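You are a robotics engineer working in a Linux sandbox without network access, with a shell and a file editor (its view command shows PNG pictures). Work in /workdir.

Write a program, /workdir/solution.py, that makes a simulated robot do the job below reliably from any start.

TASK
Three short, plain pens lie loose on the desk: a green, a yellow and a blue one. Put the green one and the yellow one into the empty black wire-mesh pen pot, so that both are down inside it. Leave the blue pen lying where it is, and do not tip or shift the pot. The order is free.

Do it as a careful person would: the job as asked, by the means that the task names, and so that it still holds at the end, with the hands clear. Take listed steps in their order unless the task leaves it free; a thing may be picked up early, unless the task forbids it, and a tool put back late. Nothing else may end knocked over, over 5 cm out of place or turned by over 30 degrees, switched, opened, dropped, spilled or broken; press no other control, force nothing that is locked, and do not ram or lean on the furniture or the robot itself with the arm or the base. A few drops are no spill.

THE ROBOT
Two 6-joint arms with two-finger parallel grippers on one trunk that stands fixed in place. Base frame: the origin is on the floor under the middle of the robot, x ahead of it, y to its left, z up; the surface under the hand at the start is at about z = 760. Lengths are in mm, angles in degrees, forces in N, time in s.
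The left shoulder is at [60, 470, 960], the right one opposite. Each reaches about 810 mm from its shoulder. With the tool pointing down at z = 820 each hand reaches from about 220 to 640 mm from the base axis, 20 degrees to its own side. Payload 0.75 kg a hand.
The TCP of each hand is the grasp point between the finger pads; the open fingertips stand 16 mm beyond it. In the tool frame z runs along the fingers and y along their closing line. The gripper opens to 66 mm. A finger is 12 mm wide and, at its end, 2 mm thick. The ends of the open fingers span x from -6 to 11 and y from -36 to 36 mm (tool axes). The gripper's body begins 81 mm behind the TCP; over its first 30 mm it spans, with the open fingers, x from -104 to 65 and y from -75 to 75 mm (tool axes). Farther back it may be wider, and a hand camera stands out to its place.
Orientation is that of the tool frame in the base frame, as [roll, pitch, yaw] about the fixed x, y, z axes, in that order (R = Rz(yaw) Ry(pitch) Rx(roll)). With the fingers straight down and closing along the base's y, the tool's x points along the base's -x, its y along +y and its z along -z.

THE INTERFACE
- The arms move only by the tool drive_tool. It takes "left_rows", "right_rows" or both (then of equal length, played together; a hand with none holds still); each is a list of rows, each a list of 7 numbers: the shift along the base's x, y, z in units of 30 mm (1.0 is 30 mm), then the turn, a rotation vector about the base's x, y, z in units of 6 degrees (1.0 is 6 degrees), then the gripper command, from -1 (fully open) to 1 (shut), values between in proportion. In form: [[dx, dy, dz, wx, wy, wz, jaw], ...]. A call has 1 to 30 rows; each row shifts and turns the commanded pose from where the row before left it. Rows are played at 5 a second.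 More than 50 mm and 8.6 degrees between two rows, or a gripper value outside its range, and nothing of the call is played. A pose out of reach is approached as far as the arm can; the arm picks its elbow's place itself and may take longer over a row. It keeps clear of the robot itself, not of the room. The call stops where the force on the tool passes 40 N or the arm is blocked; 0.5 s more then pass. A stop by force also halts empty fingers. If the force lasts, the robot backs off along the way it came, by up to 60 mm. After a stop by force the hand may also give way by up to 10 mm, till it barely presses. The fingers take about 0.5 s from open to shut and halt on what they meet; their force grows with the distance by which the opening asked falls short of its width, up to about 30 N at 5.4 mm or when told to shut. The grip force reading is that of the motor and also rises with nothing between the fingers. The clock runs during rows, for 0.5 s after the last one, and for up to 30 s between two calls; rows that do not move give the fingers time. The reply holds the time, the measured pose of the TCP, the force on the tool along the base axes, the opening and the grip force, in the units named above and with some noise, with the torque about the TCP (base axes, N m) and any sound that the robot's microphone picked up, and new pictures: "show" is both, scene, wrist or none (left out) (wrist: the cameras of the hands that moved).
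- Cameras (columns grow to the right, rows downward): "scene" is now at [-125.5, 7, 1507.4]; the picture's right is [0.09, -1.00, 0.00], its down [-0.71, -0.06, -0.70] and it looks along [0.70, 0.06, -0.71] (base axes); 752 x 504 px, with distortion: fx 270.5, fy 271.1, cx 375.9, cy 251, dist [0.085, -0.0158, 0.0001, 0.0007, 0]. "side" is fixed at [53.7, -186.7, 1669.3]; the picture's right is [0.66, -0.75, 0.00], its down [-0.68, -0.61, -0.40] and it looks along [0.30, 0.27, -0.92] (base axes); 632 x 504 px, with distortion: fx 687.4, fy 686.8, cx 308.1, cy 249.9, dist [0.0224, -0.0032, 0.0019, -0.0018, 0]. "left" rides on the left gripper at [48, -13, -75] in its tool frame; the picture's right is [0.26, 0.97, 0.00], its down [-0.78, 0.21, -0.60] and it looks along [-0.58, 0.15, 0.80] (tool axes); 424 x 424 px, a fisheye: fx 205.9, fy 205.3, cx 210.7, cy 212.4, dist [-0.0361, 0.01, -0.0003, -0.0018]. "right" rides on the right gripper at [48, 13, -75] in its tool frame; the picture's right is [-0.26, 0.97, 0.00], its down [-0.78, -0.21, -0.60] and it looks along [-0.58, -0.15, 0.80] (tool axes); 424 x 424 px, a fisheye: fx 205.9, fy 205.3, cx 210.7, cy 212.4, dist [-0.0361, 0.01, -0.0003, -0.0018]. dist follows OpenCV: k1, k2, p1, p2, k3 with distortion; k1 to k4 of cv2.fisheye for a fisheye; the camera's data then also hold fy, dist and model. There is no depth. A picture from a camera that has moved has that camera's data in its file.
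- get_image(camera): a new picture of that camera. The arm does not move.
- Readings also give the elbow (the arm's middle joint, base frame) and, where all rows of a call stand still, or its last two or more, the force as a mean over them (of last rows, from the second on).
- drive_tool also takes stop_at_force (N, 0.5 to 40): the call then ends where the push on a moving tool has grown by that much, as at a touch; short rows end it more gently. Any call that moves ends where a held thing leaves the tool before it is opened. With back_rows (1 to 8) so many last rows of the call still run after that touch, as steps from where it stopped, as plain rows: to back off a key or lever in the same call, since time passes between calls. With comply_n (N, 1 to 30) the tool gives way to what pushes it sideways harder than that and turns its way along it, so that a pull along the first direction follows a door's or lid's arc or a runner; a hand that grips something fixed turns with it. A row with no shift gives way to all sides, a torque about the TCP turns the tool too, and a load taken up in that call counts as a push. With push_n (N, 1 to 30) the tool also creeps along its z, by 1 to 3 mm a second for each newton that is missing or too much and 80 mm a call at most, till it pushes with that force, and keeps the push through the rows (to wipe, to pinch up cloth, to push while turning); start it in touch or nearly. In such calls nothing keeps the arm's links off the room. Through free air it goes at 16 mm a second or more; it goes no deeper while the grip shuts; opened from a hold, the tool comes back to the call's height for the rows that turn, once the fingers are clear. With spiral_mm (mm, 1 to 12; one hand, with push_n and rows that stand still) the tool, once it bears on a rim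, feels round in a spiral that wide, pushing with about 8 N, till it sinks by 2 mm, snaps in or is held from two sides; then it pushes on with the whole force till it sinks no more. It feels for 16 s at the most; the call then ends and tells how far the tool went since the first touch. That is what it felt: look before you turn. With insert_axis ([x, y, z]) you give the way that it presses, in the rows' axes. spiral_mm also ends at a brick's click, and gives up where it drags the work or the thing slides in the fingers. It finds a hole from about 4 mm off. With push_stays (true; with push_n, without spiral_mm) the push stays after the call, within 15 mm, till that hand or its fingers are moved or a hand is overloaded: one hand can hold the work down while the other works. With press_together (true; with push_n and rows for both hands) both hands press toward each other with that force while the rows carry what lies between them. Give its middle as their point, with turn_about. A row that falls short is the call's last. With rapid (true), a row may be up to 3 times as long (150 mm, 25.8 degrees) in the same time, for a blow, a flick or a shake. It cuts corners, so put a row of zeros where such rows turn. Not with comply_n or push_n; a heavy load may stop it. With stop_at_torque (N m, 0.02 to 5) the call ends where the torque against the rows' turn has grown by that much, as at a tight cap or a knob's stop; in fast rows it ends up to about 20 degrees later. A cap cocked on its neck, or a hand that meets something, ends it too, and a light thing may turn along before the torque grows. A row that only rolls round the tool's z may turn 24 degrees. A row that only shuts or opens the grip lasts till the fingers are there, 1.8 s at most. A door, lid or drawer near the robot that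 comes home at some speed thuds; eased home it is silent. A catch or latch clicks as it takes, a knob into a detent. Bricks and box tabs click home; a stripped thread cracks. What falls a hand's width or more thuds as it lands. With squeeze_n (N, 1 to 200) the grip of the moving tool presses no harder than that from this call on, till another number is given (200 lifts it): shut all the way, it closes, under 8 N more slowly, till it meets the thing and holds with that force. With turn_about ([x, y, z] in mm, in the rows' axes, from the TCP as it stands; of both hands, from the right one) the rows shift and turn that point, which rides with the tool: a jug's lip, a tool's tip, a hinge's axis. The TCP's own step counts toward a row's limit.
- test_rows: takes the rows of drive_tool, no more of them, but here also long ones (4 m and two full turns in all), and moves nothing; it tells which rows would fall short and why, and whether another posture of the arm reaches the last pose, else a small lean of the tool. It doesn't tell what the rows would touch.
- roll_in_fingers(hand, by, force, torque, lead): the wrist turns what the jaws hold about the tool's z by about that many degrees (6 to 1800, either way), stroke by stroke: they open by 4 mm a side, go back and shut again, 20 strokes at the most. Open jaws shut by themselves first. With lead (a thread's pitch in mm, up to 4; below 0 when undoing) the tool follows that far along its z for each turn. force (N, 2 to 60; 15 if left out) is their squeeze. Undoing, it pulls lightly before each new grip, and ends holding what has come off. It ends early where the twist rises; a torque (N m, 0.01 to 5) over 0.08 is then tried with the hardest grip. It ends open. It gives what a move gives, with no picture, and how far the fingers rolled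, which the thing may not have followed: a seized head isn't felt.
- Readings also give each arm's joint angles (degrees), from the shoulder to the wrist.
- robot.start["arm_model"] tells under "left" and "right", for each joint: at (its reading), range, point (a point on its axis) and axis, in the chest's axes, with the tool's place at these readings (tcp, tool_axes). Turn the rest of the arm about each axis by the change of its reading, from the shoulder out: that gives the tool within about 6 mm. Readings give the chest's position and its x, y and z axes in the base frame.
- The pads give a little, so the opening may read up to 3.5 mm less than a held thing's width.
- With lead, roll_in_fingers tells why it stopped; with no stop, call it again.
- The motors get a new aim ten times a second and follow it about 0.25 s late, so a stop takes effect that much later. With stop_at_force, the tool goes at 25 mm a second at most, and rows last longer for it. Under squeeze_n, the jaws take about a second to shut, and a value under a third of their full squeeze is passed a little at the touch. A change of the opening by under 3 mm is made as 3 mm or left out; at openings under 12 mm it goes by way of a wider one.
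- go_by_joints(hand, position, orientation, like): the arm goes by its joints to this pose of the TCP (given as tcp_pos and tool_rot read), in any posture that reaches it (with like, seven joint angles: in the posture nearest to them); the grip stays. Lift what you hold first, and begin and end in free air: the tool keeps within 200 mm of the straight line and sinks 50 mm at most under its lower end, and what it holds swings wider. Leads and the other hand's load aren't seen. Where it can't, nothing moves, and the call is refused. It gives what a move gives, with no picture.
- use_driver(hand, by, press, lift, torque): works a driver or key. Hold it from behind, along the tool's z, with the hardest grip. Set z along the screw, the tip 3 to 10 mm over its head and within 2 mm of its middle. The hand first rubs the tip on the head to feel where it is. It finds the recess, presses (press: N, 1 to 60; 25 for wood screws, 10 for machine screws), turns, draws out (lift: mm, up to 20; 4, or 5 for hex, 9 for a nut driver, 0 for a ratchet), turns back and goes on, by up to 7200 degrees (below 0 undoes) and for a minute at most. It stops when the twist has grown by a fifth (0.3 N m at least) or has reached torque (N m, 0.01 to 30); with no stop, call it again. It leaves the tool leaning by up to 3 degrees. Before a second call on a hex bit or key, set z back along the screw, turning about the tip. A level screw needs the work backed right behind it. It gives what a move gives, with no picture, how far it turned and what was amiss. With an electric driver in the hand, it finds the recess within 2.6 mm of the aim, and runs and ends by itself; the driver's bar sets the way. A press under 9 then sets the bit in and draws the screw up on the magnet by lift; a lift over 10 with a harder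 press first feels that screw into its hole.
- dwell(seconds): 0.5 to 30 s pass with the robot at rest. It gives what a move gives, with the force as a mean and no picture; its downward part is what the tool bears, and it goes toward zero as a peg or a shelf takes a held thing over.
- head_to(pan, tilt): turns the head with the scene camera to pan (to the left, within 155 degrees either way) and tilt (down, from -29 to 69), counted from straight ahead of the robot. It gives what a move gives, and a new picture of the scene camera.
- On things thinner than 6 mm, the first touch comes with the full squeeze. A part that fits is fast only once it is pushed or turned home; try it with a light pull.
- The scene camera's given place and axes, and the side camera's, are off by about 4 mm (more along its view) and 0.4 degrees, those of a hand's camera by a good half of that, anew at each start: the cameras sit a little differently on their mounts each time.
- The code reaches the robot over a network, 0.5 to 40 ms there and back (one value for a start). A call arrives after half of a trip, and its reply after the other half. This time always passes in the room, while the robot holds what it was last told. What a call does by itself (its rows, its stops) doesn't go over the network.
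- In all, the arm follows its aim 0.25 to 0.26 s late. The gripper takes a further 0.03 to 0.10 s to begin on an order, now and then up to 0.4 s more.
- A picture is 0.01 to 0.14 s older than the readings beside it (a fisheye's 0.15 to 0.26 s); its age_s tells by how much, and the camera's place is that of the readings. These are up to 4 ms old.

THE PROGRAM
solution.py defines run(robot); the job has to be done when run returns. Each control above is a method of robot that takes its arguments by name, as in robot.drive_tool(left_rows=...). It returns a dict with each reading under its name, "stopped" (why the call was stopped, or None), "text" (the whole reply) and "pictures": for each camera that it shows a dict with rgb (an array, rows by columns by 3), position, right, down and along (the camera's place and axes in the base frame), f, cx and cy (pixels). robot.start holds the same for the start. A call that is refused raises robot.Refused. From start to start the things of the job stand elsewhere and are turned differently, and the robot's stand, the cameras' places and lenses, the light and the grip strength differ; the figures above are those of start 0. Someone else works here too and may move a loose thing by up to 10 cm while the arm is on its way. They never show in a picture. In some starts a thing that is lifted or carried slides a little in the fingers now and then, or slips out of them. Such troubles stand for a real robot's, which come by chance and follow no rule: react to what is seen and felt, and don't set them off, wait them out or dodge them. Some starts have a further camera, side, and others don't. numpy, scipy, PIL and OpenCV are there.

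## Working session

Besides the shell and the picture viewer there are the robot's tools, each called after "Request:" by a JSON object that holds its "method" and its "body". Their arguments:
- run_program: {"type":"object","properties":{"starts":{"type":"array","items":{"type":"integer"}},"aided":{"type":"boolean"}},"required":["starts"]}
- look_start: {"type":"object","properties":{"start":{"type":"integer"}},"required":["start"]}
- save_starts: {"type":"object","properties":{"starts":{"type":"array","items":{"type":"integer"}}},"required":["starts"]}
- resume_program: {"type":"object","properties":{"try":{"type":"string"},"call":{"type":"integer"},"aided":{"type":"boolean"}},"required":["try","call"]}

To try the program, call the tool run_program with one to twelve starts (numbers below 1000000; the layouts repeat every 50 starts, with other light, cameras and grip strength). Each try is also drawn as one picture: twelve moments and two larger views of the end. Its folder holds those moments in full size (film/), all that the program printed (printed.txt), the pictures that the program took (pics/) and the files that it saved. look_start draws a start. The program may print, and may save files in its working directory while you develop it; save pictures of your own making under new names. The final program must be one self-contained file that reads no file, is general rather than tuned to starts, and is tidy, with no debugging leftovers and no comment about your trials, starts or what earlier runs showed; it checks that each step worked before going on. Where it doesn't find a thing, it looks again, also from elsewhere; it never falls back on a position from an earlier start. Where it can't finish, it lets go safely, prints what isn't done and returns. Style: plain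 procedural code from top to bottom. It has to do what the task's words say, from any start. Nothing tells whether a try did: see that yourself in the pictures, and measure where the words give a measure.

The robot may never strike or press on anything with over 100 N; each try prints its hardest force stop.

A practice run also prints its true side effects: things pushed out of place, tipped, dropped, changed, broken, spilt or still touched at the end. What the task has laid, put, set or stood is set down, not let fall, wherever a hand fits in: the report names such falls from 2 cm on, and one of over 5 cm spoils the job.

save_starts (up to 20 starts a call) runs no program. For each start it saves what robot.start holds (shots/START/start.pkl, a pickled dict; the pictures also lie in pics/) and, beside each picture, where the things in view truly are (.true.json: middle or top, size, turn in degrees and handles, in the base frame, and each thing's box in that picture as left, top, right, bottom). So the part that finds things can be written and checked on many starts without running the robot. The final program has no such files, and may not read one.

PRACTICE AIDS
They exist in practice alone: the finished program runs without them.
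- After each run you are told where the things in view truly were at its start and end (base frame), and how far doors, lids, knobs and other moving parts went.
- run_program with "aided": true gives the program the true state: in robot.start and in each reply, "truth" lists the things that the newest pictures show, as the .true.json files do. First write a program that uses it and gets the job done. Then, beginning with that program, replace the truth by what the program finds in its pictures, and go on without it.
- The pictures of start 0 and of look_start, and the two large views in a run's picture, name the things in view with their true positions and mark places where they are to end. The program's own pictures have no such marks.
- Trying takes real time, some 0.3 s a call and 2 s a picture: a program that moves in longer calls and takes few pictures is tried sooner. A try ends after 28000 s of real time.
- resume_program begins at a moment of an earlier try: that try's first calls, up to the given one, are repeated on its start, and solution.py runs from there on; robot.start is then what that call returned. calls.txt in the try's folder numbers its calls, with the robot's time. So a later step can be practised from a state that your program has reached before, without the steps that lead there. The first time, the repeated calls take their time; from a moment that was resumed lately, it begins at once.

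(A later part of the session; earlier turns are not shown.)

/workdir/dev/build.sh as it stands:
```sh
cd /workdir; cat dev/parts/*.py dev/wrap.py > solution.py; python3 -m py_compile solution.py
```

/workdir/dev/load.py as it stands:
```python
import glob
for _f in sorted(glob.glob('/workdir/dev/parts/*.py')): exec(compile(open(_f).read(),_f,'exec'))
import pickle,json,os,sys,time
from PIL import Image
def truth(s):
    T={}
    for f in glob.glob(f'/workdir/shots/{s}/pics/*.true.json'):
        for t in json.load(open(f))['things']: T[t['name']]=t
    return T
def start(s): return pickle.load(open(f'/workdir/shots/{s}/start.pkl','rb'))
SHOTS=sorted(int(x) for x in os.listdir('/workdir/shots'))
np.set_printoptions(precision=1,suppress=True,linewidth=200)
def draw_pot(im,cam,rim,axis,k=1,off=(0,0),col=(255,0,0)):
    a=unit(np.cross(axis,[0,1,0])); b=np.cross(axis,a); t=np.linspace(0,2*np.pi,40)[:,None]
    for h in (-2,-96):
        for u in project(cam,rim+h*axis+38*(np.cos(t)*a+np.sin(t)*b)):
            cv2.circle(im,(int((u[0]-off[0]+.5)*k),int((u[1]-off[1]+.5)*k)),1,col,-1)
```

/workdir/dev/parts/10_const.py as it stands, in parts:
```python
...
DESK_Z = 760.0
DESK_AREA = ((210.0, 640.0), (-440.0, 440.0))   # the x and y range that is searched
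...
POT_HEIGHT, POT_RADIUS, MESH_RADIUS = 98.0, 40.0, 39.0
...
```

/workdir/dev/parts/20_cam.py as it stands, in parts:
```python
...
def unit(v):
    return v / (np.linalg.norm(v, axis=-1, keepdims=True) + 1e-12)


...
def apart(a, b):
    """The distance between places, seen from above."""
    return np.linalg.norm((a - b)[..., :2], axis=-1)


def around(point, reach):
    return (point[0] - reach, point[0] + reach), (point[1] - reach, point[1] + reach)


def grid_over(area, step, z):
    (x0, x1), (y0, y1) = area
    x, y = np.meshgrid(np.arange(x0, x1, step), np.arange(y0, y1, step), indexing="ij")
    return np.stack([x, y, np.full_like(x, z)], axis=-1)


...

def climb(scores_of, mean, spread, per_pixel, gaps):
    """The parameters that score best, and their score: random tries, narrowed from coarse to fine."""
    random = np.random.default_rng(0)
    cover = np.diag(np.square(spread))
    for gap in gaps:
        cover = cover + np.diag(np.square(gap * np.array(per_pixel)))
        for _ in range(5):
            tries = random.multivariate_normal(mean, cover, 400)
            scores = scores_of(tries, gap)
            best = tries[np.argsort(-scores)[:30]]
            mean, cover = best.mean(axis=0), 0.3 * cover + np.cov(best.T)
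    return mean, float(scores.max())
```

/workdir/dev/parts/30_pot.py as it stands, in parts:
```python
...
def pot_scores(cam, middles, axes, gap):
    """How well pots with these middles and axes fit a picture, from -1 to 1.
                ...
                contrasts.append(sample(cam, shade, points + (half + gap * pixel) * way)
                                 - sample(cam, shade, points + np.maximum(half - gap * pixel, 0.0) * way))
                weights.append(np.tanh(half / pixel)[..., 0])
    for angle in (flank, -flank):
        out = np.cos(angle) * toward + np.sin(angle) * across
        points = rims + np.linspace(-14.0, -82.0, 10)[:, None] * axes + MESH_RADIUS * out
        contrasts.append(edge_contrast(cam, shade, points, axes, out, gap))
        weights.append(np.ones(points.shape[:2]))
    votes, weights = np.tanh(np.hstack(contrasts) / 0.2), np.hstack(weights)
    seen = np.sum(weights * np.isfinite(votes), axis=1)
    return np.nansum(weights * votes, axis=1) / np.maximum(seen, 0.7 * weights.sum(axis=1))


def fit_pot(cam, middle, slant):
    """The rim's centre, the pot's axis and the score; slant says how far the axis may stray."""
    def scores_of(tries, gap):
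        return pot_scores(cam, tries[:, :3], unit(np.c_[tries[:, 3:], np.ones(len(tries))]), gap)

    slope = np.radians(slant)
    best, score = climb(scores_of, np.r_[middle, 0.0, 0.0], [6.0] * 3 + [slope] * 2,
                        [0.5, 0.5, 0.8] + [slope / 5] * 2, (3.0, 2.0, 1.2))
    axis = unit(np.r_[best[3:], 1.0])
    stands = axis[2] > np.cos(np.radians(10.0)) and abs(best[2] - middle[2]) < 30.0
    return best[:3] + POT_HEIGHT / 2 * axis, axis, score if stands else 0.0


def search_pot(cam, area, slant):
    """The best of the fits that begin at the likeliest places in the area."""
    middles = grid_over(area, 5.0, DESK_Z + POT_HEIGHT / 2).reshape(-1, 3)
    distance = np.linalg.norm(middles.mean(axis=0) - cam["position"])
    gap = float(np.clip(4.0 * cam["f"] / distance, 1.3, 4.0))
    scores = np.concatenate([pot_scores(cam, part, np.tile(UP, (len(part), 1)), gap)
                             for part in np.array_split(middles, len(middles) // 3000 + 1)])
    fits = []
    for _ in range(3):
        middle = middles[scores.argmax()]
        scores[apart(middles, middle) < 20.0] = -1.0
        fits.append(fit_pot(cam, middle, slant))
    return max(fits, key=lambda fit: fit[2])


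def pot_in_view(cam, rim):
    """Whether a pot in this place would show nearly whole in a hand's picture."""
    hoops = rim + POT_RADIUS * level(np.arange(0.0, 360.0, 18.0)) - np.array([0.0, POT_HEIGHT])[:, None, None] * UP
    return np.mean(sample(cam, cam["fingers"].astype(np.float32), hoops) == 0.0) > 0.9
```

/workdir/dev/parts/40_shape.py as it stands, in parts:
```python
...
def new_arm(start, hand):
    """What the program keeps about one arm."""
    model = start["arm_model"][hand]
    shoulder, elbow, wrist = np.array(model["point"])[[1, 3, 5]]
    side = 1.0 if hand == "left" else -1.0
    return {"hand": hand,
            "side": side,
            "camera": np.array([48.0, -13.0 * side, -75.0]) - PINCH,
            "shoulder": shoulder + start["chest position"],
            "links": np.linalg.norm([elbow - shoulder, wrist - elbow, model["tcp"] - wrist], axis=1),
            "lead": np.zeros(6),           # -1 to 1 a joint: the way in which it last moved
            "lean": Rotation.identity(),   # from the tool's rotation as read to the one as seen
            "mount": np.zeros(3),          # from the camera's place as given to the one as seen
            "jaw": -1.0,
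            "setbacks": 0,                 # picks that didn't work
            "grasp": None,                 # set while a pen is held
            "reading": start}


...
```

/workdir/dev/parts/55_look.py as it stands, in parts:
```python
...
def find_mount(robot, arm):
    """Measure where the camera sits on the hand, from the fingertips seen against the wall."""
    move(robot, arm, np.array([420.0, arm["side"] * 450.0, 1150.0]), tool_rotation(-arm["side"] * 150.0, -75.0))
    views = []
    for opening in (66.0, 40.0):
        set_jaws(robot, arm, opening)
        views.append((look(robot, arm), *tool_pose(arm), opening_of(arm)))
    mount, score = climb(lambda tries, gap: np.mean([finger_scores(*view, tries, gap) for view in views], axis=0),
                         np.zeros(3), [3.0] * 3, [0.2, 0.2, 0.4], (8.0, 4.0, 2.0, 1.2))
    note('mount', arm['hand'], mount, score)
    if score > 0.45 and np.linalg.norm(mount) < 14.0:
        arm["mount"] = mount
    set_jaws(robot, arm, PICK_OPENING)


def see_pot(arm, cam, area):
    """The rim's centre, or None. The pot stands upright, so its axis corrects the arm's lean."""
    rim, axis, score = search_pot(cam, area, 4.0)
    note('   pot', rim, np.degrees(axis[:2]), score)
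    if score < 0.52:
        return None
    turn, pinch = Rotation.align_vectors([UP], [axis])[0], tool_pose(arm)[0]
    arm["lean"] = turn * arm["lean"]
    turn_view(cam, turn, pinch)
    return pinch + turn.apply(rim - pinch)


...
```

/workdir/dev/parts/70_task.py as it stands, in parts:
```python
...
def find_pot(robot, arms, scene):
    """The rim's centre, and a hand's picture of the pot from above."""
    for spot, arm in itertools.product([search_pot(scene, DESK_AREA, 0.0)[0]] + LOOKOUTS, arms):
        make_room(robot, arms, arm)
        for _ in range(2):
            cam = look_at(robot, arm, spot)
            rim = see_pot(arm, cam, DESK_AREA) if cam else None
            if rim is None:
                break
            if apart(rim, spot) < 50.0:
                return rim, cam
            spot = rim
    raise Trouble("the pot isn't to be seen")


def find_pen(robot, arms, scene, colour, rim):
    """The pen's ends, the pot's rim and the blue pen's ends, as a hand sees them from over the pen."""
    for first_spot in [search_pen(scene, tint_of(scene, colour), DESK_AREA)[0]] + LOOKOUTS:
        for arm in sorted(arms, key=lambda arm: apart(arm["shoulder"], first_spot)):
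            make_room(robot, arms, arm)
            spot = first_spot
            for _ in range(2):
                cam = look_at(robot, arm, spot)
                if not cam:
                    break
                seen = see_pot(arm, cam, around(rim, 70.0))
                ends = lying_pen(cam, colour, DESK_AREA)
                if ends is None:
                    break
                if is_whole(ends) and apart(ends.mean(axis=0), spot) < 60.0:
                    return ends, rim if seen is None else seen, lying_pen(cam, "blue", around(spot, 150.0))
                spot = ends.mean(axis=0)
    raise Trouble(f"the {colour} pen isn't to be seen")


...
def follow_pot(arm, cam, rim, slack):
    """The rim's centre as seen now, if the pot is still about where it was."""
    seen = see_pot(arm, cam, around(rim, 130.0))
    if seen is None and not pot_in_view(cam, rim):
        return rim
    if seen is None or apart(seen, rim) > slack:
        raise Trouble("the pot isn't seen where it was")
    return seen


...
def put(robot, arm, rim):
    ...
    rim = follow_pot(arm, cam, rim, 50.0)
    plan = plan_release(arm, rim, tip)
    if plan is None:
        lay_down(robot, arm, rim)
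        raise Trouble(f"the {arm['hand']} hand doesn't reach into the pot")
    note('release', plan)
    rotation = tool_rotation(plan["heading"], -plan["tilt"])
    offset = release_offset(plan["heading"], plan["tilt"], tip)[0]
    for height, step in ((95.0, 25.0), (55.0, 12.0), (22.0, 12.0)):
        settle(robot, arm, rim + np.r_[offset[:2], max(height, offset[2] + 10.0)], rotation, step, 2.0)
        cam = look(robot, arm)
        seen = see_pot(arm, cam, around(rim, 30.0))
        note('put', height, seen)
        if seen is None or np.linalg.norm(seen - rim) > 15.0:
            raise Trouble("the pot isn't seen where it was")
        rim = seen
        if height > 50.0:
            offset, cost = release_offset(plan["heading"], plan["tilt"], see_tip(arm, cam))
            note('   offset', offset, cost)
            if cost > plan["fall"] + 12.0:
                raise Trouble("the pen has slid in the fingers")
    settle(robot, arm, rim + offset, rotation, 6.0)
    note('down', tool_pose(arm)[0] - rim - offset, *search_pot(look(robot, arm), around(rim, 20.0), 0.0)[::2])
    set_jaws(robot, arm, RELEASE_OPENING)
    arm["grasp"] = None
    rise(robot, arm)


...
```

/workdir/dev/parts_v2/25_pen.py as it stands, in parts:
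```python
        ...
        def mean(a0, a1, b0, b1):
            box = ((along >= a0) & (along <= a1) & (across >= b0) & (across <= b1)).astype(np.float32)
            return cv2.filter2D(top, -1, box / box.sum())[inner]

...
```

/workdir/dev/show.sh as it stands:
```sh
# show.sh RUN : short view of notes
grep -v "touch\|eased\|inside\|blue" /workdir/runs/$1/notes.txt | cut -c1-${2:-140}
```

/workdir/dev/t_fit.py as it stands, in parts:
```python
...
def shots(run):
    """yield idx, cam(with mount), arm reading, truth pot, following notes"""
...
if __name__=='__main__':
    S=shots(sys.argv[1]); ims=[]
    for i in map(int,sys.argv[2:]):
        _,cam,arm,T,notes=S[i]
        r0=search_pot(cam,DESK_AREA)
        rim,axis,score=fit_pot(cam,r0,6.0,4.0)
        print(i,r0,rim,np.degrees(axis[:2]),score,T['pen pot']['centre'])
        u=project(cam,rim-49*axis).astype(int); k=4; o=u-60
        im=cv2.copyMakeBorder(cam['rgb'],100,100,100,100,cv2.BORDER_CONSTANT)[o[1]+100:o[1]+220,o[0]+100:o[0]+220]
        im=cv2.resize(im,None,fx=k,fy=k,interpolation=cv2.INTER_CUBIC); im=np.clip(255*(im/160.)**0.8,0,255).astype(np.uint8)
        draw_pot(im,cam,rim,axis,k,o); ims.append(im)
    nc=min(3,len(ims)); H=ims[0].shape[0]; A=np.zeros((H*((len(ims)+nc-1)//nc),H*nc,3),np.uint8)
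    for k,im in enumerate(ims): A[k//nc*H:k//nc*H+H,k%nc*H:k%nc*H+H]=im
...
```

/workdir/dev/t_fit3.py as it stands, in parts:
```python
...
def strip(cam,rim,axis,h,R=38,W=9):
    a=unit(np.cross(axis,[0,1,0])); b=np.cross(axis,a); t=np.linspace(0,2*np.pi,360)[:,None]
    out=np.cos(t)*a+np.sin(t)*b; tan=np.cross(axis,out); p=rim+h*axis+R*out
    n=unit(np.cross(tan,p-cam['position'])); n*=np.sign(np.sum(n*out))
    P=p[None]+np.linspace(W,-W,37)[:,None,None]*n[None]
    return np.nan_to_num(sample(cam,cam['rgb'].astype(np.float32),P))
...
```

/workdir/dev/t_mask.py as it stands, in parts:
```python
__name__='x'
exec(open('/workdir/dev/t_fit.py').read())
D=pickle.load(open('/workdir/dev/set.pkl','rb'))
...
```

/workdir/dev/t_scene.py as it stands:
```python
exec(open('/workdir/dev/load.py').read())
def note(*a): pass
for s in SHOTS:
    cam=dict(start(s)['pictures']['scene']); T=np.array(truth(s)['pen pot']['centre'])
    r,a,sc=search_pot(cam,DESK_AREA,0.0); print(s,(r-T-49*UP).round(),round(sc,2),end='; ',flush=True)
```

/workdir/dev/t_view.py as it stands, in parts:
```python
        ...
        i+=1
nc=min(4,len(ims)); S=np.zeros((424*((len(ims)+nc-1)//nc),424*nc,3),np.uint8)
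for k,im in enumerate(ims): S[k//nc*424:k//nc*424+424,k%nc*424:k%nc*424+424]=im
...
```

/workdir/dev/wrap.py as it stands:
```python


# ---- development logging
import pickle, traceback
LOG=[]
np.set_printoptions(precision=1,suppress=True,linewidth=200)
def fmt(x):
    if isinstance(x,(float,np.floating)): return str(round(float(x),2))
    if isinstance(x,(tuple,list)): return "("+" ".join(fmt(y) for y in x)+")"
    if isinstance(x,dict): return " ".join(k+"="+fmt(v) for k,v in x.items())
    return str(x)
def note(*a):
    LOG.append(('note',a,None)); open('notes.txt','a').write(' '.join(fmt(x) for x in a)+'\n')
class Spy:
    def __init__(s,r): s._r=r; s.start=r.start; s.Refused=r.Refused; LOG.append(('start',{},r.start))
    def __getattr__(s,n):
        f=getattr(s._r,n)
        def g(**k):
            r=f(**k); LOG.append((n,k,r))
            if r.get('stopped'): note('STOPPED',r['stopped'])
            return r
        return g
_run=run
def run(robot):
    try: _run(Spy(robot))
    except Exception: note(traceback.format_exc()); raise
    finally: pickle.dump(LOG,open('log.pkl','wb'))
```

```bash
cd /workdir && python3 dev/summ.py 021 | cut -c1-400; sh dev/show.sh 021_start4 130 | grep -v "option\|offset" | head -75; for s in 2 7; do echo == $s; sh dev/show.sh 021_start$s 130 | grep -B5 TROUBLE; done
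```

```text
021_start1 pot(400,-19) d0.0 gIN yIN blue d0 | w5.3 T:right arm stopped: r6 held thing left tool;  w5.5 rel25/10 w5.3 rel20/5
021_start2 pot(387,57) d0.0 gIN yIN blue d0 | w5.6 rel25/10 w5.2 T:pot isn't seen where it was rel20/4 T:pot isn't seen where it was rel20/4
021_start4 pot(453,-34) d0.0 gIN y--OUT-- blue d0 | w5.4 T:pot isn't seen where it was T:pot isn't seen where it was rel25/9 T:yellow pen isn't seen where it was T:yellow pen isn't seen where it was T:yellow pen isn't seen where it was T:yellow pen isn't seen where it was T:yellow pen isn't seen where it was T:yellow pen isn't seen where it was T:yellow pen isn't seen where it was T:yellow pen isn
021_start5 pot(399,99) d0.0 gIN yIN blue d0 | w5.6 rel40/16 w5.4 rel5/4
021_start7 pot(340,28) d0.0 gIN yIN blue d0 | w5.1 rel25/10 T:pot isn't seen where it was rel20/9 w5.1 rel20/9
021_start9 pot(377,28) d0.0 gIN yIN blue d0 | w5.2 rel20/7 w5.3 rel20/8
mount left [-2.3  1.1  1.7] 0.97
mount right [-0.4 -0.4 -0.4] 0.83
ROUND 0
   pot [446.  -49.6 861.4] [-2.8 -4.4] 0.54
   pot [440.1 -54.6 840.9] [3.9 6.1] 0.72
   pen green 0.32 ([ 360.6 -140.   763.5] 72.0 20.4)
   pot [461.1 -47.8 861.2] [-2.2 -0.8] 0.72
   pen green 0.34 ([ 364.  -147.8  763.5] 74.0 18.93)
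again inset=9.0 tilt=38.0 yaw=0.0 roll=0.0 cost=0.0 gap=69.95 colour=green
pick 120.0 [-2.1 -2.6 -0.7]
   pot [466.3 -45.  855.8] [0.3 0.9] 0.85
   pen green 0.37 ([ 374.5 -142.1  763.5] 75.0 18.82)
pick 60.0 [-2.1 -0.9 -1.6]
   pot [467.5 -43.2 861. ] [-0.8 -0.4] 0.73
   pen green 0.4 ([ 375.4 -140.8  763.5] 77.0 18.79)
pick 20.0 [ 1.1 -1.3 -0.5]
   pen green 0.4 ([ 377.1 -138.8  763.5] 77.0 18.97)
shut [0.3 3.5 2.9] 9.0 5.4 (-5.7 -3.5 5.1)
   tip 0.36 52.0
   pot [444.6 -43.3 859. ] [2.  1.1] 0.48
TROUBLE the pot isn't seen where it was
ROUND 1
   pot [456.6 -21.1 849.1] [-2.  -4.2] 0.7
   tip 0.32 52.0
   pot [446.3 -43.6 857.8] [ 3.4 -0.3] 0.51
TROUBLE the pot isn't seen where it was
ROUND 2
   pot [445.8 -41.  854.9] [2.  0.5] 0.5
   pot [451.  -32.9 849.3] [-0.3 -0.2] 0.71
   tip 0.36 49.0
   pot [446.1 -41.8 855.1] [2.4 0.4] 0.57
release heading=-132.35 tilt=25.0 fall=9.7 cost=9.87
   pot [451.5 -41.3 856. ] [ 0.3 -0.3] 0.54
put 95.0 [451.9 -41.7 856. ]
   tip 0.3 49.0
   pot [451.9 -41.4 856.1] [-0.7 -0.3] 0.56
put 55.0 [451.2 -41.7 856.3]
   tip 0.39 49.0
   pot [452.9 -38.5 854. ] [0.2 1.9] 0.58
put 22.0 [453.  -37.7 853.6]
down [0.2 0.1 1.2] [454.3 -38.4 852.8] 0.42
ROUND 3
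   pot [449.5 -32.2 850.8] [-0.3  0. ] 0.67
   pot [445.8 -31.2 849.5] [1.  0.6] 0.72
   pen yellow 0.49 ([361.7 141.8 763.5] 73.0 -21.73)
   pot [457.9 -28.8 885.8] [ 1.3 -3. ] 0.6
   pen yellow 0.46 ([388.9 118.1 763.5] 85.5 -21.66)
again inset=9.0 tilt=38.0 yaw=0.0 roll=0.0 cost=0.0 gap=56.52 colour=yellow
pick 120.0 [-1.1  3.4 -4.3]
   pot [457.9 -36.  872.7] [-3.3  6.3] 0.79
   pen yellow 0.48 ([370.8 138.  763.5] 74.0 -21.99)
TROUBLE the yellow pen isn't seen where it was
ROUND 4
   pot [449.8 -37.9 857.2] [ 0.1 -1.4] 0.56
   pot [442.9 -24.2 823.5] [0.6 1.8] 0.0
   pen yellow 0.5 ([353.  153.5 763.5] 72.5 -21.67)
   pot [460.5 -29.5 846.7] [-1.3 -0.6] 0.68
   pen yellow 0.45 ([366.7 140.9 763.5] 76.0 -21.16)
again inset=9.0 tilt=38.0 yaw=0.0 roll=0.0 cost=0.0 gap=55.96 colour=yellow
pick 120.0 [-0.6  3.3 -3.8]
   pot [449.9 -34.6 864.1] [ 2.9 -5.5] 0.57
   pen yellow 0.54 ([376.9 119.1 763.5] 83.5 -22.81)
TROUBLE the yellow pen isn't seen where it was
ROUND 5
   pot [451.2 -37.1 853.9] [-0.4  1.9] 0.64
   pot [446.  -31.3 849. ] [0.6 1.7] 0.67
   pen yellow 0.49 ([361.5 145.4 763.5] 71.0 -21.83)
   pot [454.4 -26.5 882. ] [ 1.2 -3.9] 0.59
   pen yellow 0.46 ([387.  118.  763.5] 83.0 -21.95)
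again inset=9.0 tilt=38.0 yaw=0.0 roll=0.0 cost=0.0 gap=56.58 colour=yellow
pick 120.0 [-0.5  3.5 -4.8]
   pot [458.1 -37.1 872.1] [-2.8  6.1] 0.77
   pen yellow 0.49 ([371.2 137.4 763.5] 74.0 -22.15)
TROUBLE the yellow pen isn't seen where it was
ROUND 6
== 2
pick 20.0 [-0.   1.8 -0.3]
   pen yellow 0.48 ([404.6 135.8 763.5] 73.0 -20.95)
shut [ 3.5 -6.  -3.2] 9.0 5.2 (-3.1 4.0 7.0)
   tip 0.6 42.0
   pot [392.6   9.4 865. ] [-2.5 -2.8] 0.27
TROUBLE the pot isn't seen where it was
--
   tip 0.62 42.0
   pot [390.1  29.7 851.5] [-0.5  0.1] 0.52
release heading=126.78 tilt=20.0 fall=4.78 cost=4.78
   pot [381.2  45.2 867. ] [-0.4  1. ] 0.64
put 95.0 [380.7  46.5 867.7]
TROUBLE the pot isn't seen where it was
== 7
   tip 0.4 50.0
   pot [339.1  46.9 849.5] [-1.7  2. ] 0.53
release heading=-117.83 tilt=25.0 fall=10.28 cost=10.79
   pot [334.6  34.4 862.1] [-0.7 -4. ] 0.78
put 95.0 [333.6  28.4 864.9]
TROUBLE the pot isn't seen where it was
```

```bash
cd /workdir && python3 - <<'E'
s=open('dev/t_fit.py').read()
s=s.replace("""        r0=search_pot(cam,DESK_AREA)
        rim,axis,score=fit_pot(cam,r0,6.0,4.0)
        print(i,r0,""","""        rim,axis,score=search_pot(cam,around(T['pen pot']['centre'],60),4.0)
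        print(i,arm['hand'],""").replace("k=4; o=u-60","k=4; o=u-55").replace("o[1]+220","o[1]+210").replace("o[0]+220","o[0]+210").replace("nc=min(3,","nc=min(4,")
s=s.replace("""    S=shots(sys.argv[1]); ims=[]
    for i in map(int,sys.argv[2:]):
""","""    ims=[]
    for i in sys.argv[1:]:
        if '_' in i: S=shots(i); continue
        i=int(i)
""").replace("im=np.clip(255*(im/160.)**0.8,0,255)","im=np.clip(255*(im/(2.*np.median(im)))**1.0,0,255)")
open('dev/t_fit.py','w').write(s)
E
python3 - <<'E'
import sys; sys.argv=['x']; __name__='x'
exec(open('/workdir/dev/t_fit.py').read())
for r in('021_start4','021_start2','021_start7'): print([(i,a['hand'][0],n[0][0].strip()) for i,c,a,T,n in shots(r) if n][3:30])
E
```

```text
[(5, 'r', 'pot'), (6, 'r', 'pot'), (7, 'r', 'pick'), (8, 'r', 'pick'), (9, 'r', 'pick'), (10, 'r', 'tip'), (11, 'l', 'pot'), (12, 'r', 'tip'), (13, 'r', 'pot'), (14, 'l', 'pot'), (15, 'r', 'tip'), (16, 'r', 'pot'), (17, 'r', 'pot'), (18, 'r', 'pot'), (19, 'r', 'down'), (20, 'l', 'pot'), (21, 'l', 'pot'), (22, 'l', 'pot'), (23, 'l', 'pick'), (24, 'r', 'pot'), (25, 'l', 'pot'), (26, 'l', 'pot'), (27, 'l', 'pick'), (28, 'l', 'pot'), (29, 'l', 'pot'), (30, 'l', 'pot'), (31, 'l', 'pick')]
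[(5, 'r', 'pot'), (6, 'r', 'pot'), (7, 'r', 'pick'), (8, 'r', 'pick'), (9, 'r', 'pick'), (10, 'r', 'tip'), (11, 'r', 'pot'), (12, 'r', 'pot'), (13, 'r', 'pot'), (14, 'r', 'down'), (15, 'l', 'pot'), (16, 'l', 'pot'), (17, 'l', 'pot'), (18, 'l', 'pick'), (19, 'l', 'pick'), (20, 'l', 'pick'), (21, 'l', 'tip'), (22, 'r', 'pot'), (23, 'l', 'tip'), (24, 'l', 'pot'), (25, 'l', 'pot'), (26, 'l', 'tip'), (27, 'l', 'pot'), (28, 'l', 'pot'), (29, 'l', 'pot'), (30, 'l', 'down'), (31, 'r', 'pot')]
[(5, 'r', 'pot'), (6, 'r', 'pot'), (7, 'r', 'pick'), (8, 'r', 'pick'), (9, 'r', 'pick'), (10, 'r', 'tip'), (11, 'r', 'pot'), (12, 'l', 'pot'), (13, 'r', 'tip'), (14, 'r', 'pot'), (15, 'r', 'pot'), (16, 'r', 'pot'), (17, 'r', 'down'), (18, 'r', 'pot'), (19, 'l', 'pot'), (20, 'l', 'pot'), (21, 'l', 'pick'), (22, 'l', 'pick'), (23, 'l', 'pick'), (24, 'l', 'tip'), (25, 'l', 'pot'), (26, 'l', 'pot'), (27, 'l', 'pot'), (28, 'l', 'down'), (29, 'l', 'pot')]
```

```bash
cd /workdir && python3 dev/t_fit.py 021_start4 4 5 10 22 25 27 021_start2 21 021_start7 10
```

```text
4 right [445.9 -49.6 861.3] [-2.8 -4.4] 0.5377152025132813 [453.0, -34.0, 809.0]
5 right [446.7 -44.4 850.5] [1.2 1.7] 0.7179953144508451 [453.0, -34.0, 809.0]
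10 right [447.7 -46.3 858.9] [0.5 2.4] 0.48319461498594934 [453.0, -34.0, 809.0]
22 left [460.4 -22.9 877. ] [-0.4 -6.8] 0.5985164018421681 [453.0, -34.0, 809.0]
25 left [453.2 -22.  832.5] [ 0.  -1.7] 0.6873703142529901 [453.0, -34.0, 809.0]
27 left [460.  -42.8 849.6] [-6.3  1.2] 0.5979639876132621 [453.0, -34.0, 809.0]
21 left [431.1 -12.  788.9] [  3.4 -11.8] 0.0 [387.0, 57.0, 809.0]
10 right [340.8  45.4 849.2] [-2.4  2.6] 0.5261279740160535 [340.0, 28.0, 809.0]
```

View /workdir/v/a.png

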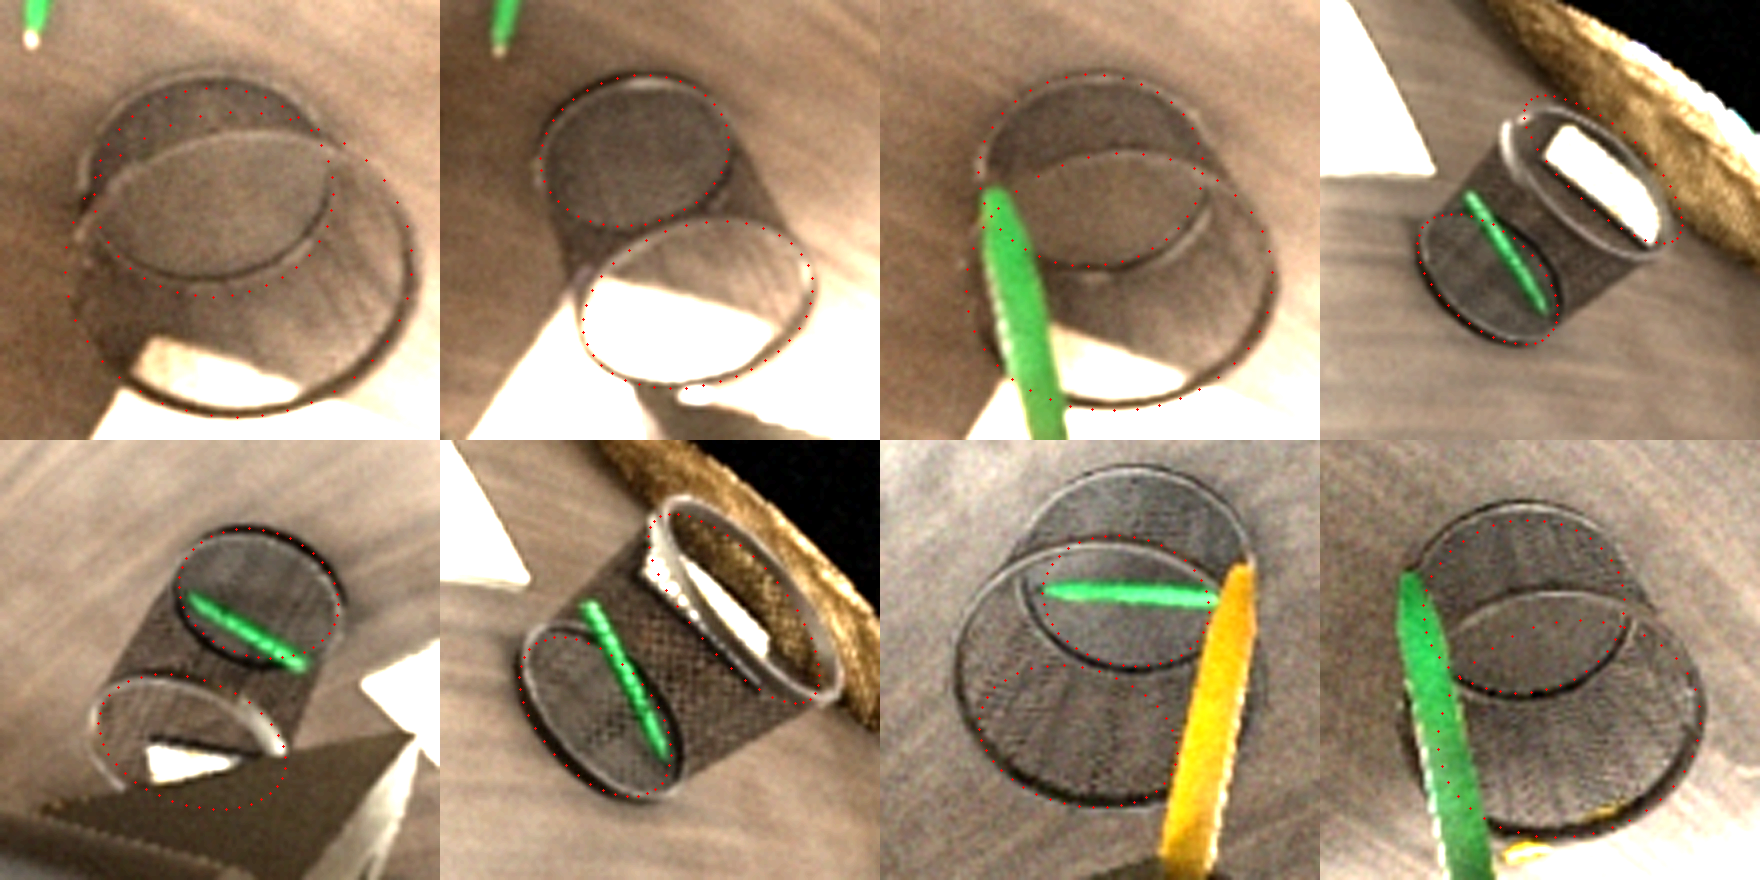

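```bash
cd /workdir && sed -i 's/^K=load()/K=load(); __name__="__main__"/' dev/t_opt.py && time timeout 570 python3 dev/t_opt.py
```

```text
base n 104 disagree>2deg 0 lean dev pct50/90/max [0.6 2.5 6. ] score [45.2 56.5 70.3] t 0.4
021_start2 24 pot [389.1  45.1 863.3   2.3  -0.8   0.5   0.4] 6.0
021_start4 27 pick120 [461.  -42.7 849.9  -5.7   1.3   0.6   0.4] 5.4
021_start4 48 pot [462.7 -24.3 877.2   0.2  -7.    0.5   0.4] 4.9
021_start4 58 pick120 [458.9 -37.2 855.   -4.5   1.4   0.6   0.4] 4.8
021_start4 22 pot [462.1 -22.4 877.2   0.6  -6.6   0.5   0.4] 4.7
020_start2 28 pick120 [379.5  59.8 845.5  -1.5  -1.9   0.8   0.4] 2.9
notop n 104 disagree>2deg 0 lean dev pct50/90/max [0.6 2.5 5.7] score [50.5 58.9 72.4] t 0.4
foot n 104 disagree>2deg 1 lean dev pct50/90/max [0.6 2.7 4. ] score [46.  57.9 69.7] t 0.4
real	2m18.494s
user	4m25.107s
sys	0m4.071s
```

```bash
cd /workdir && sed -i "s/    seeds=middles\[np.argsort(-sc)/    if 'avoid' in V: sc[apart(middles,V['avoid'])<75]=-1\n    seeds=middles[np.argsort(-sc)/; s#/100)\*\*2-(t#/80)**2-(t#" dev/t_opt.py && cat > dev/t_opt2.py <<'E'
exec(open('/workdir/dev/t_opt.py').read())
def fjob(a):
    i,V=a; d=K[i]; T=np.array(d['T']['pen pot']['centre']); r,a,s=search2(d['cam'],DESK_AREA,dict(V,avoid=T)); return s if apart(r,T)>50 else 0
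for name,kw in(('sat.2 foot',dict(foot=1)),('sat.1 foot',dict(foot=1,sat=.1)),('sat.1 notop',dict(top=0,sat=.1)),('sat.06 foot',dict(foot=1,sat=.06))):
    R,B,dev=trial(name,seeds=(0,),**kw)
    with mp.Pool(2) as p: F=np.array(p.map(fjob,[(i,dict(V,**kw)) for i in range(0,len(K),2)]))
    print('   true low',np.sort(B[:,5])[:6]*100,'false high',np.sort(F)[::-1][:6]*100,'dev',np.sort(dev)[::-1][:8],flush=True)
E
time timeout 570 python3 dev/t_opt2.py
```

```text
sat.2 foot n 104 disagree>2deg 0 lean dev pct50/90/max [0.6 2.7 5.5] score [45.5 57.7 69.4] t 0.4
   true low [45.5 45.7 49.6 49.7 51.7 53.1] false high [56.3 55.7 39.8 35.  34.6 34.4] dev [5.5 4.9 3.9 3.9 3.6 3.4 3.3 3.2]
sat.1 foot n 104 disagree>2deg 0 lean dev pct50/90/max [0.7 2.7 5.2] score [53.4 66.6 78. ] t 0.4
   true low [53.4 55.7 58.4 59.7 59.8 64.1] false high [63.4 56.8 46.7 46.3 41.7 40.9] dev [5.2 4.  4.  3.7 3.4 3.3 3.2 3. ]
sat.1 notop n 104 disagree>2deg 0 lean dev pct50/90/max [0.7 2.4 6. ] score [56.3 67.5 81.1] t 0.5
   true low [56.3 58.7 61.8 63.1 65.2 65.5] false high [51.3 49.6 48.5 46.3 45.8 45.7] dev [6.  5.3 4.8 4.5 3.  3.  2.7 2.7]
sat.06 foot n 104 disagree>2deg 0 lean dev pct50/90/max [0.7 2.5 4. ] score [51.6 70.5 80.8] t 0.4
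   true low [51.6 56.7 61.5 63.1 66.3 67.4] false high [71.4 64.5 57.8 57.4 53.4 49.6] dev [4.  4.  3.8 3.5 3.5 3.4 3.1 2.7]
real	3m24.091s
user	6m15.126s
sys	0m10.321s
```

```bash
cd /workdir && sed -i "s/np.maximum(seen,.7\*W.sum(axis=1))/np.maximum(seen,V.get('floor',.7)*W.sum(axis=1))/" dev/t_opt.py && sed -i "s/^for name,kw in.*/for name,kw in(('floor.9',dict(top=0,sat=.1,floor=.9)),('nomask',dict(top=0,sat=.1,floor=.9,mask=0)),('sat.07',dict(top=0,sat=.07,floor=.9))):/; s/range(0,len(K),2)/range(len(K))/" dev/t_opt2.py && time timeout 570 python3 dev/t_opt2.py
```

```text
floor.9 n 104 disagree>2deg 0 lean dev pct50/90/max [0.6 2.6 6. ] score [50.4 61.8 74. ] t 0.4
   true low [50.4 50.9 54.4 54.4 56.2 57. ] false high [52.3 49.8 48.6 43.9 41.8 41.8] dev [6.  5.2 4.8 4.5 3.  3.  3.  2.7]
nomask n 104 disagree>2deg 0 lean dev pct50/90/max [0.7 2.6 6. ] score [50.4 62.9 76.7] t 0.4
   true low [50.4 50.9 54.4 56.2 57.7 58.2] false high [52.3 48.6 43.9 41.8 38.9 38.7] dev [6.  5.2 4.8 4.5 3.6 3.  3.  3. ]
sat.07 n 104 disagree>2deg 0 lean dev pct50/90/max [0.6 2.6 6. ] score [51.3 64.  76.1] t 0.4
   true low [51.3 51.9 55.4 56.1 58.2 58.5] false high [55.3 51.  47.5 46.  43.1 42.8] dev [6.  5.2 5.1 4.3 3.1 2.9 2.8 2.7]
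real	3m31.531s
user	6m44.637s
sys	0m9.132s
```

```bash
cd /workdir && python3 - <<'E'
def sub(p,*pairs):
    p='dev/parts/'+p; s=open(p).read()
    for a,b in pairs:
        assert s.count(a)==1,(p,a,s.count(a)); s=s.replace(a,b)
    open(p,'w').write(s)
s=open('dev/parts/20_cam.py').read()
s=s[:s.index('def climb')]+'''def climb(scores_of, guesses, spread, per_pixel, gaps):
    """The parameters near the guesses that score best, and their score; evolved from coarse to fine."""
    random, kept = np.random.default_rng(0), 200
    tries = random.normal(np.repeat(guesses, 3000 // len(guesses), axis=0), spread)
    for gap in gaps:
        scores = scores_of(tries, gap)
        for _ in range(22):
            order = np.argsort(-scores)[:kept]
            a, b, c = tries[random.choice(order, (3, kept))]
            new = random.normal(a + random.uniform(0.1, 0.8, (kept, 1)) * (b - c), gap / 4 * np.array(per_pixel))
            tries, scores = np.vstack([tries[order], new]), np.r_[scores[order], scores_of(new, gap)]
    return tries[np.argsort(-scores)[:10]].mean(axis=0), float(scores.max())
'''
open('dev/parts/20_cam.py','w').write(s)
s=open('dev/parts/30_pot.py').read()
a=s.index('def fit_pot'); b=s.index('def pot_in_view')
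s=s[:a]+'''def search_pot(cam, area, slant):
    """The rim's centre, axis and score of the best fit in the area; slant: how far the view may lean."""
    height, slope = DESK_Z + POT_HEIGHT / 2, np.radians(slant)

    def scores_of(tries, gap):
        strays = np.sum((tries[:, 3:] / slope) ** 2, axis=1) + ((tries[:, 2] - height) / 9.0) ** 2
        return pot_scores(cam, tries[:, :3], unit(np.c_[tries[:, 3:], np.ones(len(tries))]), gap) - 0.01 * strays

    middles = grid_over(area, 5.0, height).reshape(-1, 3)
    upright = np.c_[middles, np.zeros((len(middles), 2))]
    gap = float(np.clip(4.0 * cam["f"] / np.linalg.norm(middles.mean(axis=0) - cam["position"]), 1.3, 4.0))
    scores = np.concatenate([scores_of(part, gap) for part in np.array_split(upright, len(upright) // 3000 + 1)])
    best, score = climb(scores_of, upright[np.argsort(-scores)[:25]], [4.0, 4.0, 7.0, slope, slope],
                        [1.0, 1.0, 2.0, slope / 4, slope / 4], (2.5, 1.3))
    axis = unit(np.r_[best[3:], 1.0])
    return best[:3] + POT_HEIGHT / 2 * axis, axis, score


'''+s[b:]
s=s.replace('np.hstack(contrasts) / 0.2','np.hstack(contrasts) / 0.1').replace('0.7 * weights.sum','0.9 * weights.sum')
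open('dev/parts/30_pot.py','w').write(s)
sub('55_look.py',
('np.zeros(3), [3.0] * 3, [0.2, 0.2, 0.4], (8.0, 4.0, 2.0, 1.2))','np.zeros((1, 3)), [3.0] * 3, [0.4, 0.4, 0.8], (5.0, 2.5, 1.2))'),
('def see_pot(arm, cam, area):','def see_pot(arm, cam, area, least=0.45):'),
('search_pot(cam, area, 4.0)','search_pot(cam, area, arm["doubt"])'),
('if score < 0.52:','if score < least:'),
('''    arm["lean"] = turn * arm["lean"]
''','''    arm["lean"], arm["doubt"] = turn * arm["lean"], max(0.6 * arm["doubt"], 1.5)
'''))
sub('40_shape.py',('''            "mount": np''','''            "doubt": 4.0,                  # how far that lean may still be off
            "mount": np'''))
sub('70_task.py',('search_pot(scene, DESK_AREA, 0.0)','search_pot(scene, DESK_AREA, 0.5)'),('around(rim, 20.0), 0.0)','around(rim, 20.0), 0.5)'),
('''    seen = see_pot(arm, cam, around(rim, 130.0))
    if seen is None and not pot_in_view(cam, rim):
''','''    expected = pot_in_view(cam, rim)
    seen = see_pot(arm, cam, around(rim, 130.0), 0.45 if expected else 0.62)
    if seen is None and not expected:
'''),
('seen = see_pot(arm, cam, around(rim, 70.0))','seen = see_pot(arm, cam, around(rim, 70.0), 0.55)'))
E
sh dev/build.sh; sed -i 's/DESK_AREA,0.0/DESK_AREA,0.5/; s/print(s,(r-T-49\*UP).round(),round(sc,2),end=.; .,flush=True)/R.append((apart(r,T),sc))/; s/^for s in SHOTS/R=[]\nfor s in SHOTS/' dev/t_scene.py; echo 'R=np.array(R); print(np.sort(R[:,0])[::-1][:8],np.sort(R[:,1])[:8]*100)' >> dev/t_scene.py; python3 dev/t_scene.py &
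cat > dev/t_m3.py <<'E'
exec(open('/workdir/dev/load.py').read())
def note(*a): print('  new',a[1],a[2],round(a[3],2),end='')
for run in('021_start4','021_start2','021_start1','021_start7'):
    L=pickle.load(open(f'/workdir/runs/{run}/log.pkl','rb')); calls=[(n,k,r) for n,k,r in L[1:] if n!='note']
    class R:
        def __getattr__(s,n): return lambda **k: calls.pop(0)[2]
    for h in('left','right'):
        t=time.time(); find_mount(R(),new_arm(L[0][2],h)); print(' old',[k[2] for n,k,r in L if n=='note' and k[0]=='mount' and k[1]==h],round(time.time()-t,1))
E
python3 dev/t_m3.py; wait
```

```text
  new left [-2.3  1.1  1.7] 0.97 old [array([-2.3,  1.1,  1.7])] 1.1
  new right [-0.5 -0.4 -0.4] 0.83 old [array([-0.4, -0.4, -0.4])] 1.1
  new left [ 0.1 -1.8 -0.1] 0.97 old [array([ 0.1, -1.8, -0.2])] 1.1
  new right [-0.5  1.1 -1.2] 0.88 old [array([-0.5,  1.1, -1.2])] 1.1
  new left [ 2.3 -0.6 -2.6] 0.98 old [array([ 2.2, -0.6, -2.6])] 1.0
  new right [ 2.7  3.4 -4. ] 0.91 old [array([ 2.7,  3.4, -4.1])] 1.0
  new left [-0.5 -0.4  2.8] 0.96 old [array([-0.5, -0.4,  2.8])] 1.2
  new right [ 3.2  2.9 -4.8] 0.84 old [array([ 3.2,  2.9, -4.8])] 1.1
[427.2 402.9 303.9 290.8 270.7 233.7 212.   20.7] [30.8 33.8 34.7 37.3 38.7 39.2 40.9 53.2]
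```

```bash
cd /workdir && cat > dev/t_scene.py <<'E'
exec(open('/workdir/dev/load.py').read())
def note(*a): pass
C=[(s,dict(start(s)['pictures']['scene']),np.array(truth(s)['pen pot']['centre'])) for s in SHOTS]
for run in sorted(glob.glob('/workdir/runs/02[01]*')+glob.glob('/workdir/runs/019*')):
    L=pickle.load(open(run+'/log.pkl','rb')); r=[r for n,k,r in L if n=='head_to'][0]
    T=[t for n,k,x in L if n!='note' for t in x.get('truth') or [] if t['name']=='pen pot'][0]
    C.append((run[-10:],dict(r['pictures']['scene']),np.array(T['centre'])))
S=[]
for s,cam,T in C:
    r,a,sc=search_pot(cam,DESK_AREA,0.5); S.append(sc)
    if apart(r,T)>30: r2,a,s2=search_pot(cam,around(T,15),0.5); print(s,r,round(sc,2),'true',r2-T,round(s2,2))
print((np.array(S)*100).round().astype(int))
E
python3 dev/t_scene.py
```

```text
11 [477.8 442.3 849.9] 0.34 true [ 2.6 -3.3 48.2] 0.55
53 [ 641.4 -190.2  846.3] 0.41 true [ 3.2  5.5 49.7] 0.6
60 [ 567.3 -137.   861.7] 0.35 true [ 2.5 -2.1 48.5] 0.61
101 [ 599.6 -140.6  859.5] 0.39 true [-7.4 -6.5 48.5] 0.54
106 [ 615.6 -133.3  853.2] 0.31 true [ 0.7 11.9 49.8] 0.57
109 [616.9 -97.3 861.8] 0.37 true [ 4.3  0.9 49.8] 0.57
111 [628.3 -95.5 858.5] 0.39 true [ 8.1  4.1 44.8] 0.49
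[61 56 72 70 67 65 71 78 74 71 70 34 71 65 55 67 72 74 71 75 73 56 67 41 78 58 71 64 65 66 35 72 70 77 68 84 63 76 68 56 68 39 70 72 81 77 31 75 68 37 69 39 68 65 75 77 68 53 56 63 68 63 69 81 69 80
 77 69 74 80 62 80 69 68 83 78]
```

```bash
cd /workdir && cp dev/parts/30_pot.py v/30.bak; sed -i 's/np.argsort(-scores)\[:25\]/np.argsort(-scores)[:100]/; s/slope \/ 4, slope \/ 4\], (2.5, 1.3))/slope \/ 4, slope \/ 4], (max(0.7 * gap, 1.3), 1.3))/' dev/parts/30_pot.py && python3 dev/t_scene.py & 
cd /workdir; sleep 1; cat > dev/t_opt3.py <<'E'
exec(open('/workdir/dev/t_opt.py').read())
B=[];F=[]
for d in K:
    T=np.array(d['T']['pen pot']['centre'])
    r,a,s=search_pot(d['cam'],around(T,130),4.); r2,a2,s2=search_pot(d['cam'],around(r,12),4.)
    B.append((s,s2-s,np.degrees(np.linalg.norm(a-a2)),apart(r,T)))
B=np.array(B); print(np.sort(B[:,0])[:8]*100,np.sort(B[:,1])[::-1][:8]*100,np.sort(B[:,2])[::-1][:8],np.sort(B[:,3])[::-1][:8])
E
python3 dev/t_opt3.py; wait
```

```text
[61 56 72 70 67 65 71 78 74 71 70 55 71 65 55 67 72 74 71 75 73 56 67 60 78 58 71 64 65 66 61 72 70 77 68 84 63 76 68 56 68 54 70 72 81 77 57 75 68 57 69 49 68 65 75 77 68 53 56 63 69 63 69 81 69 80
 77 69 74 80 62 80 69 68 83 78]
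[51.5 51.6 55.  57.7 61.3 61.8 62.3 62.4] [5.7 0.9 0.4 0.3 0.3 0.3 0.3 0.3] [0.9 0.4 0.4 0.3 0.3 0.3 0.2 0.2] [34.9 25.8 25.  20.7 19.1 18.7 18.6 18.1]
```

```bash
cd /workdir && python3 - <<'E'
p='dev/parts/70_task.py'; s=open(p).read()
s=s.replace("for height, step in ((95.0, 25.0), (55.0, 12.0), (22.0, 12.0)):","for height, step, slack in ((95.0, 25.0, 28.0), (55.0, 12.0, 12.0), (22.0, 12.0, 8.0)):").replace("np.linalg.norm(seen - rim) > 15.0","apart(seen, rim) > slack").replace("see_pot(arm, cam, around(rim, 30.0))","see_pot(arm, cam, around(rim, 130.0))")
open(p,'w').write(s)
E
sh dev/build.sh
```

```text
(no output)
```

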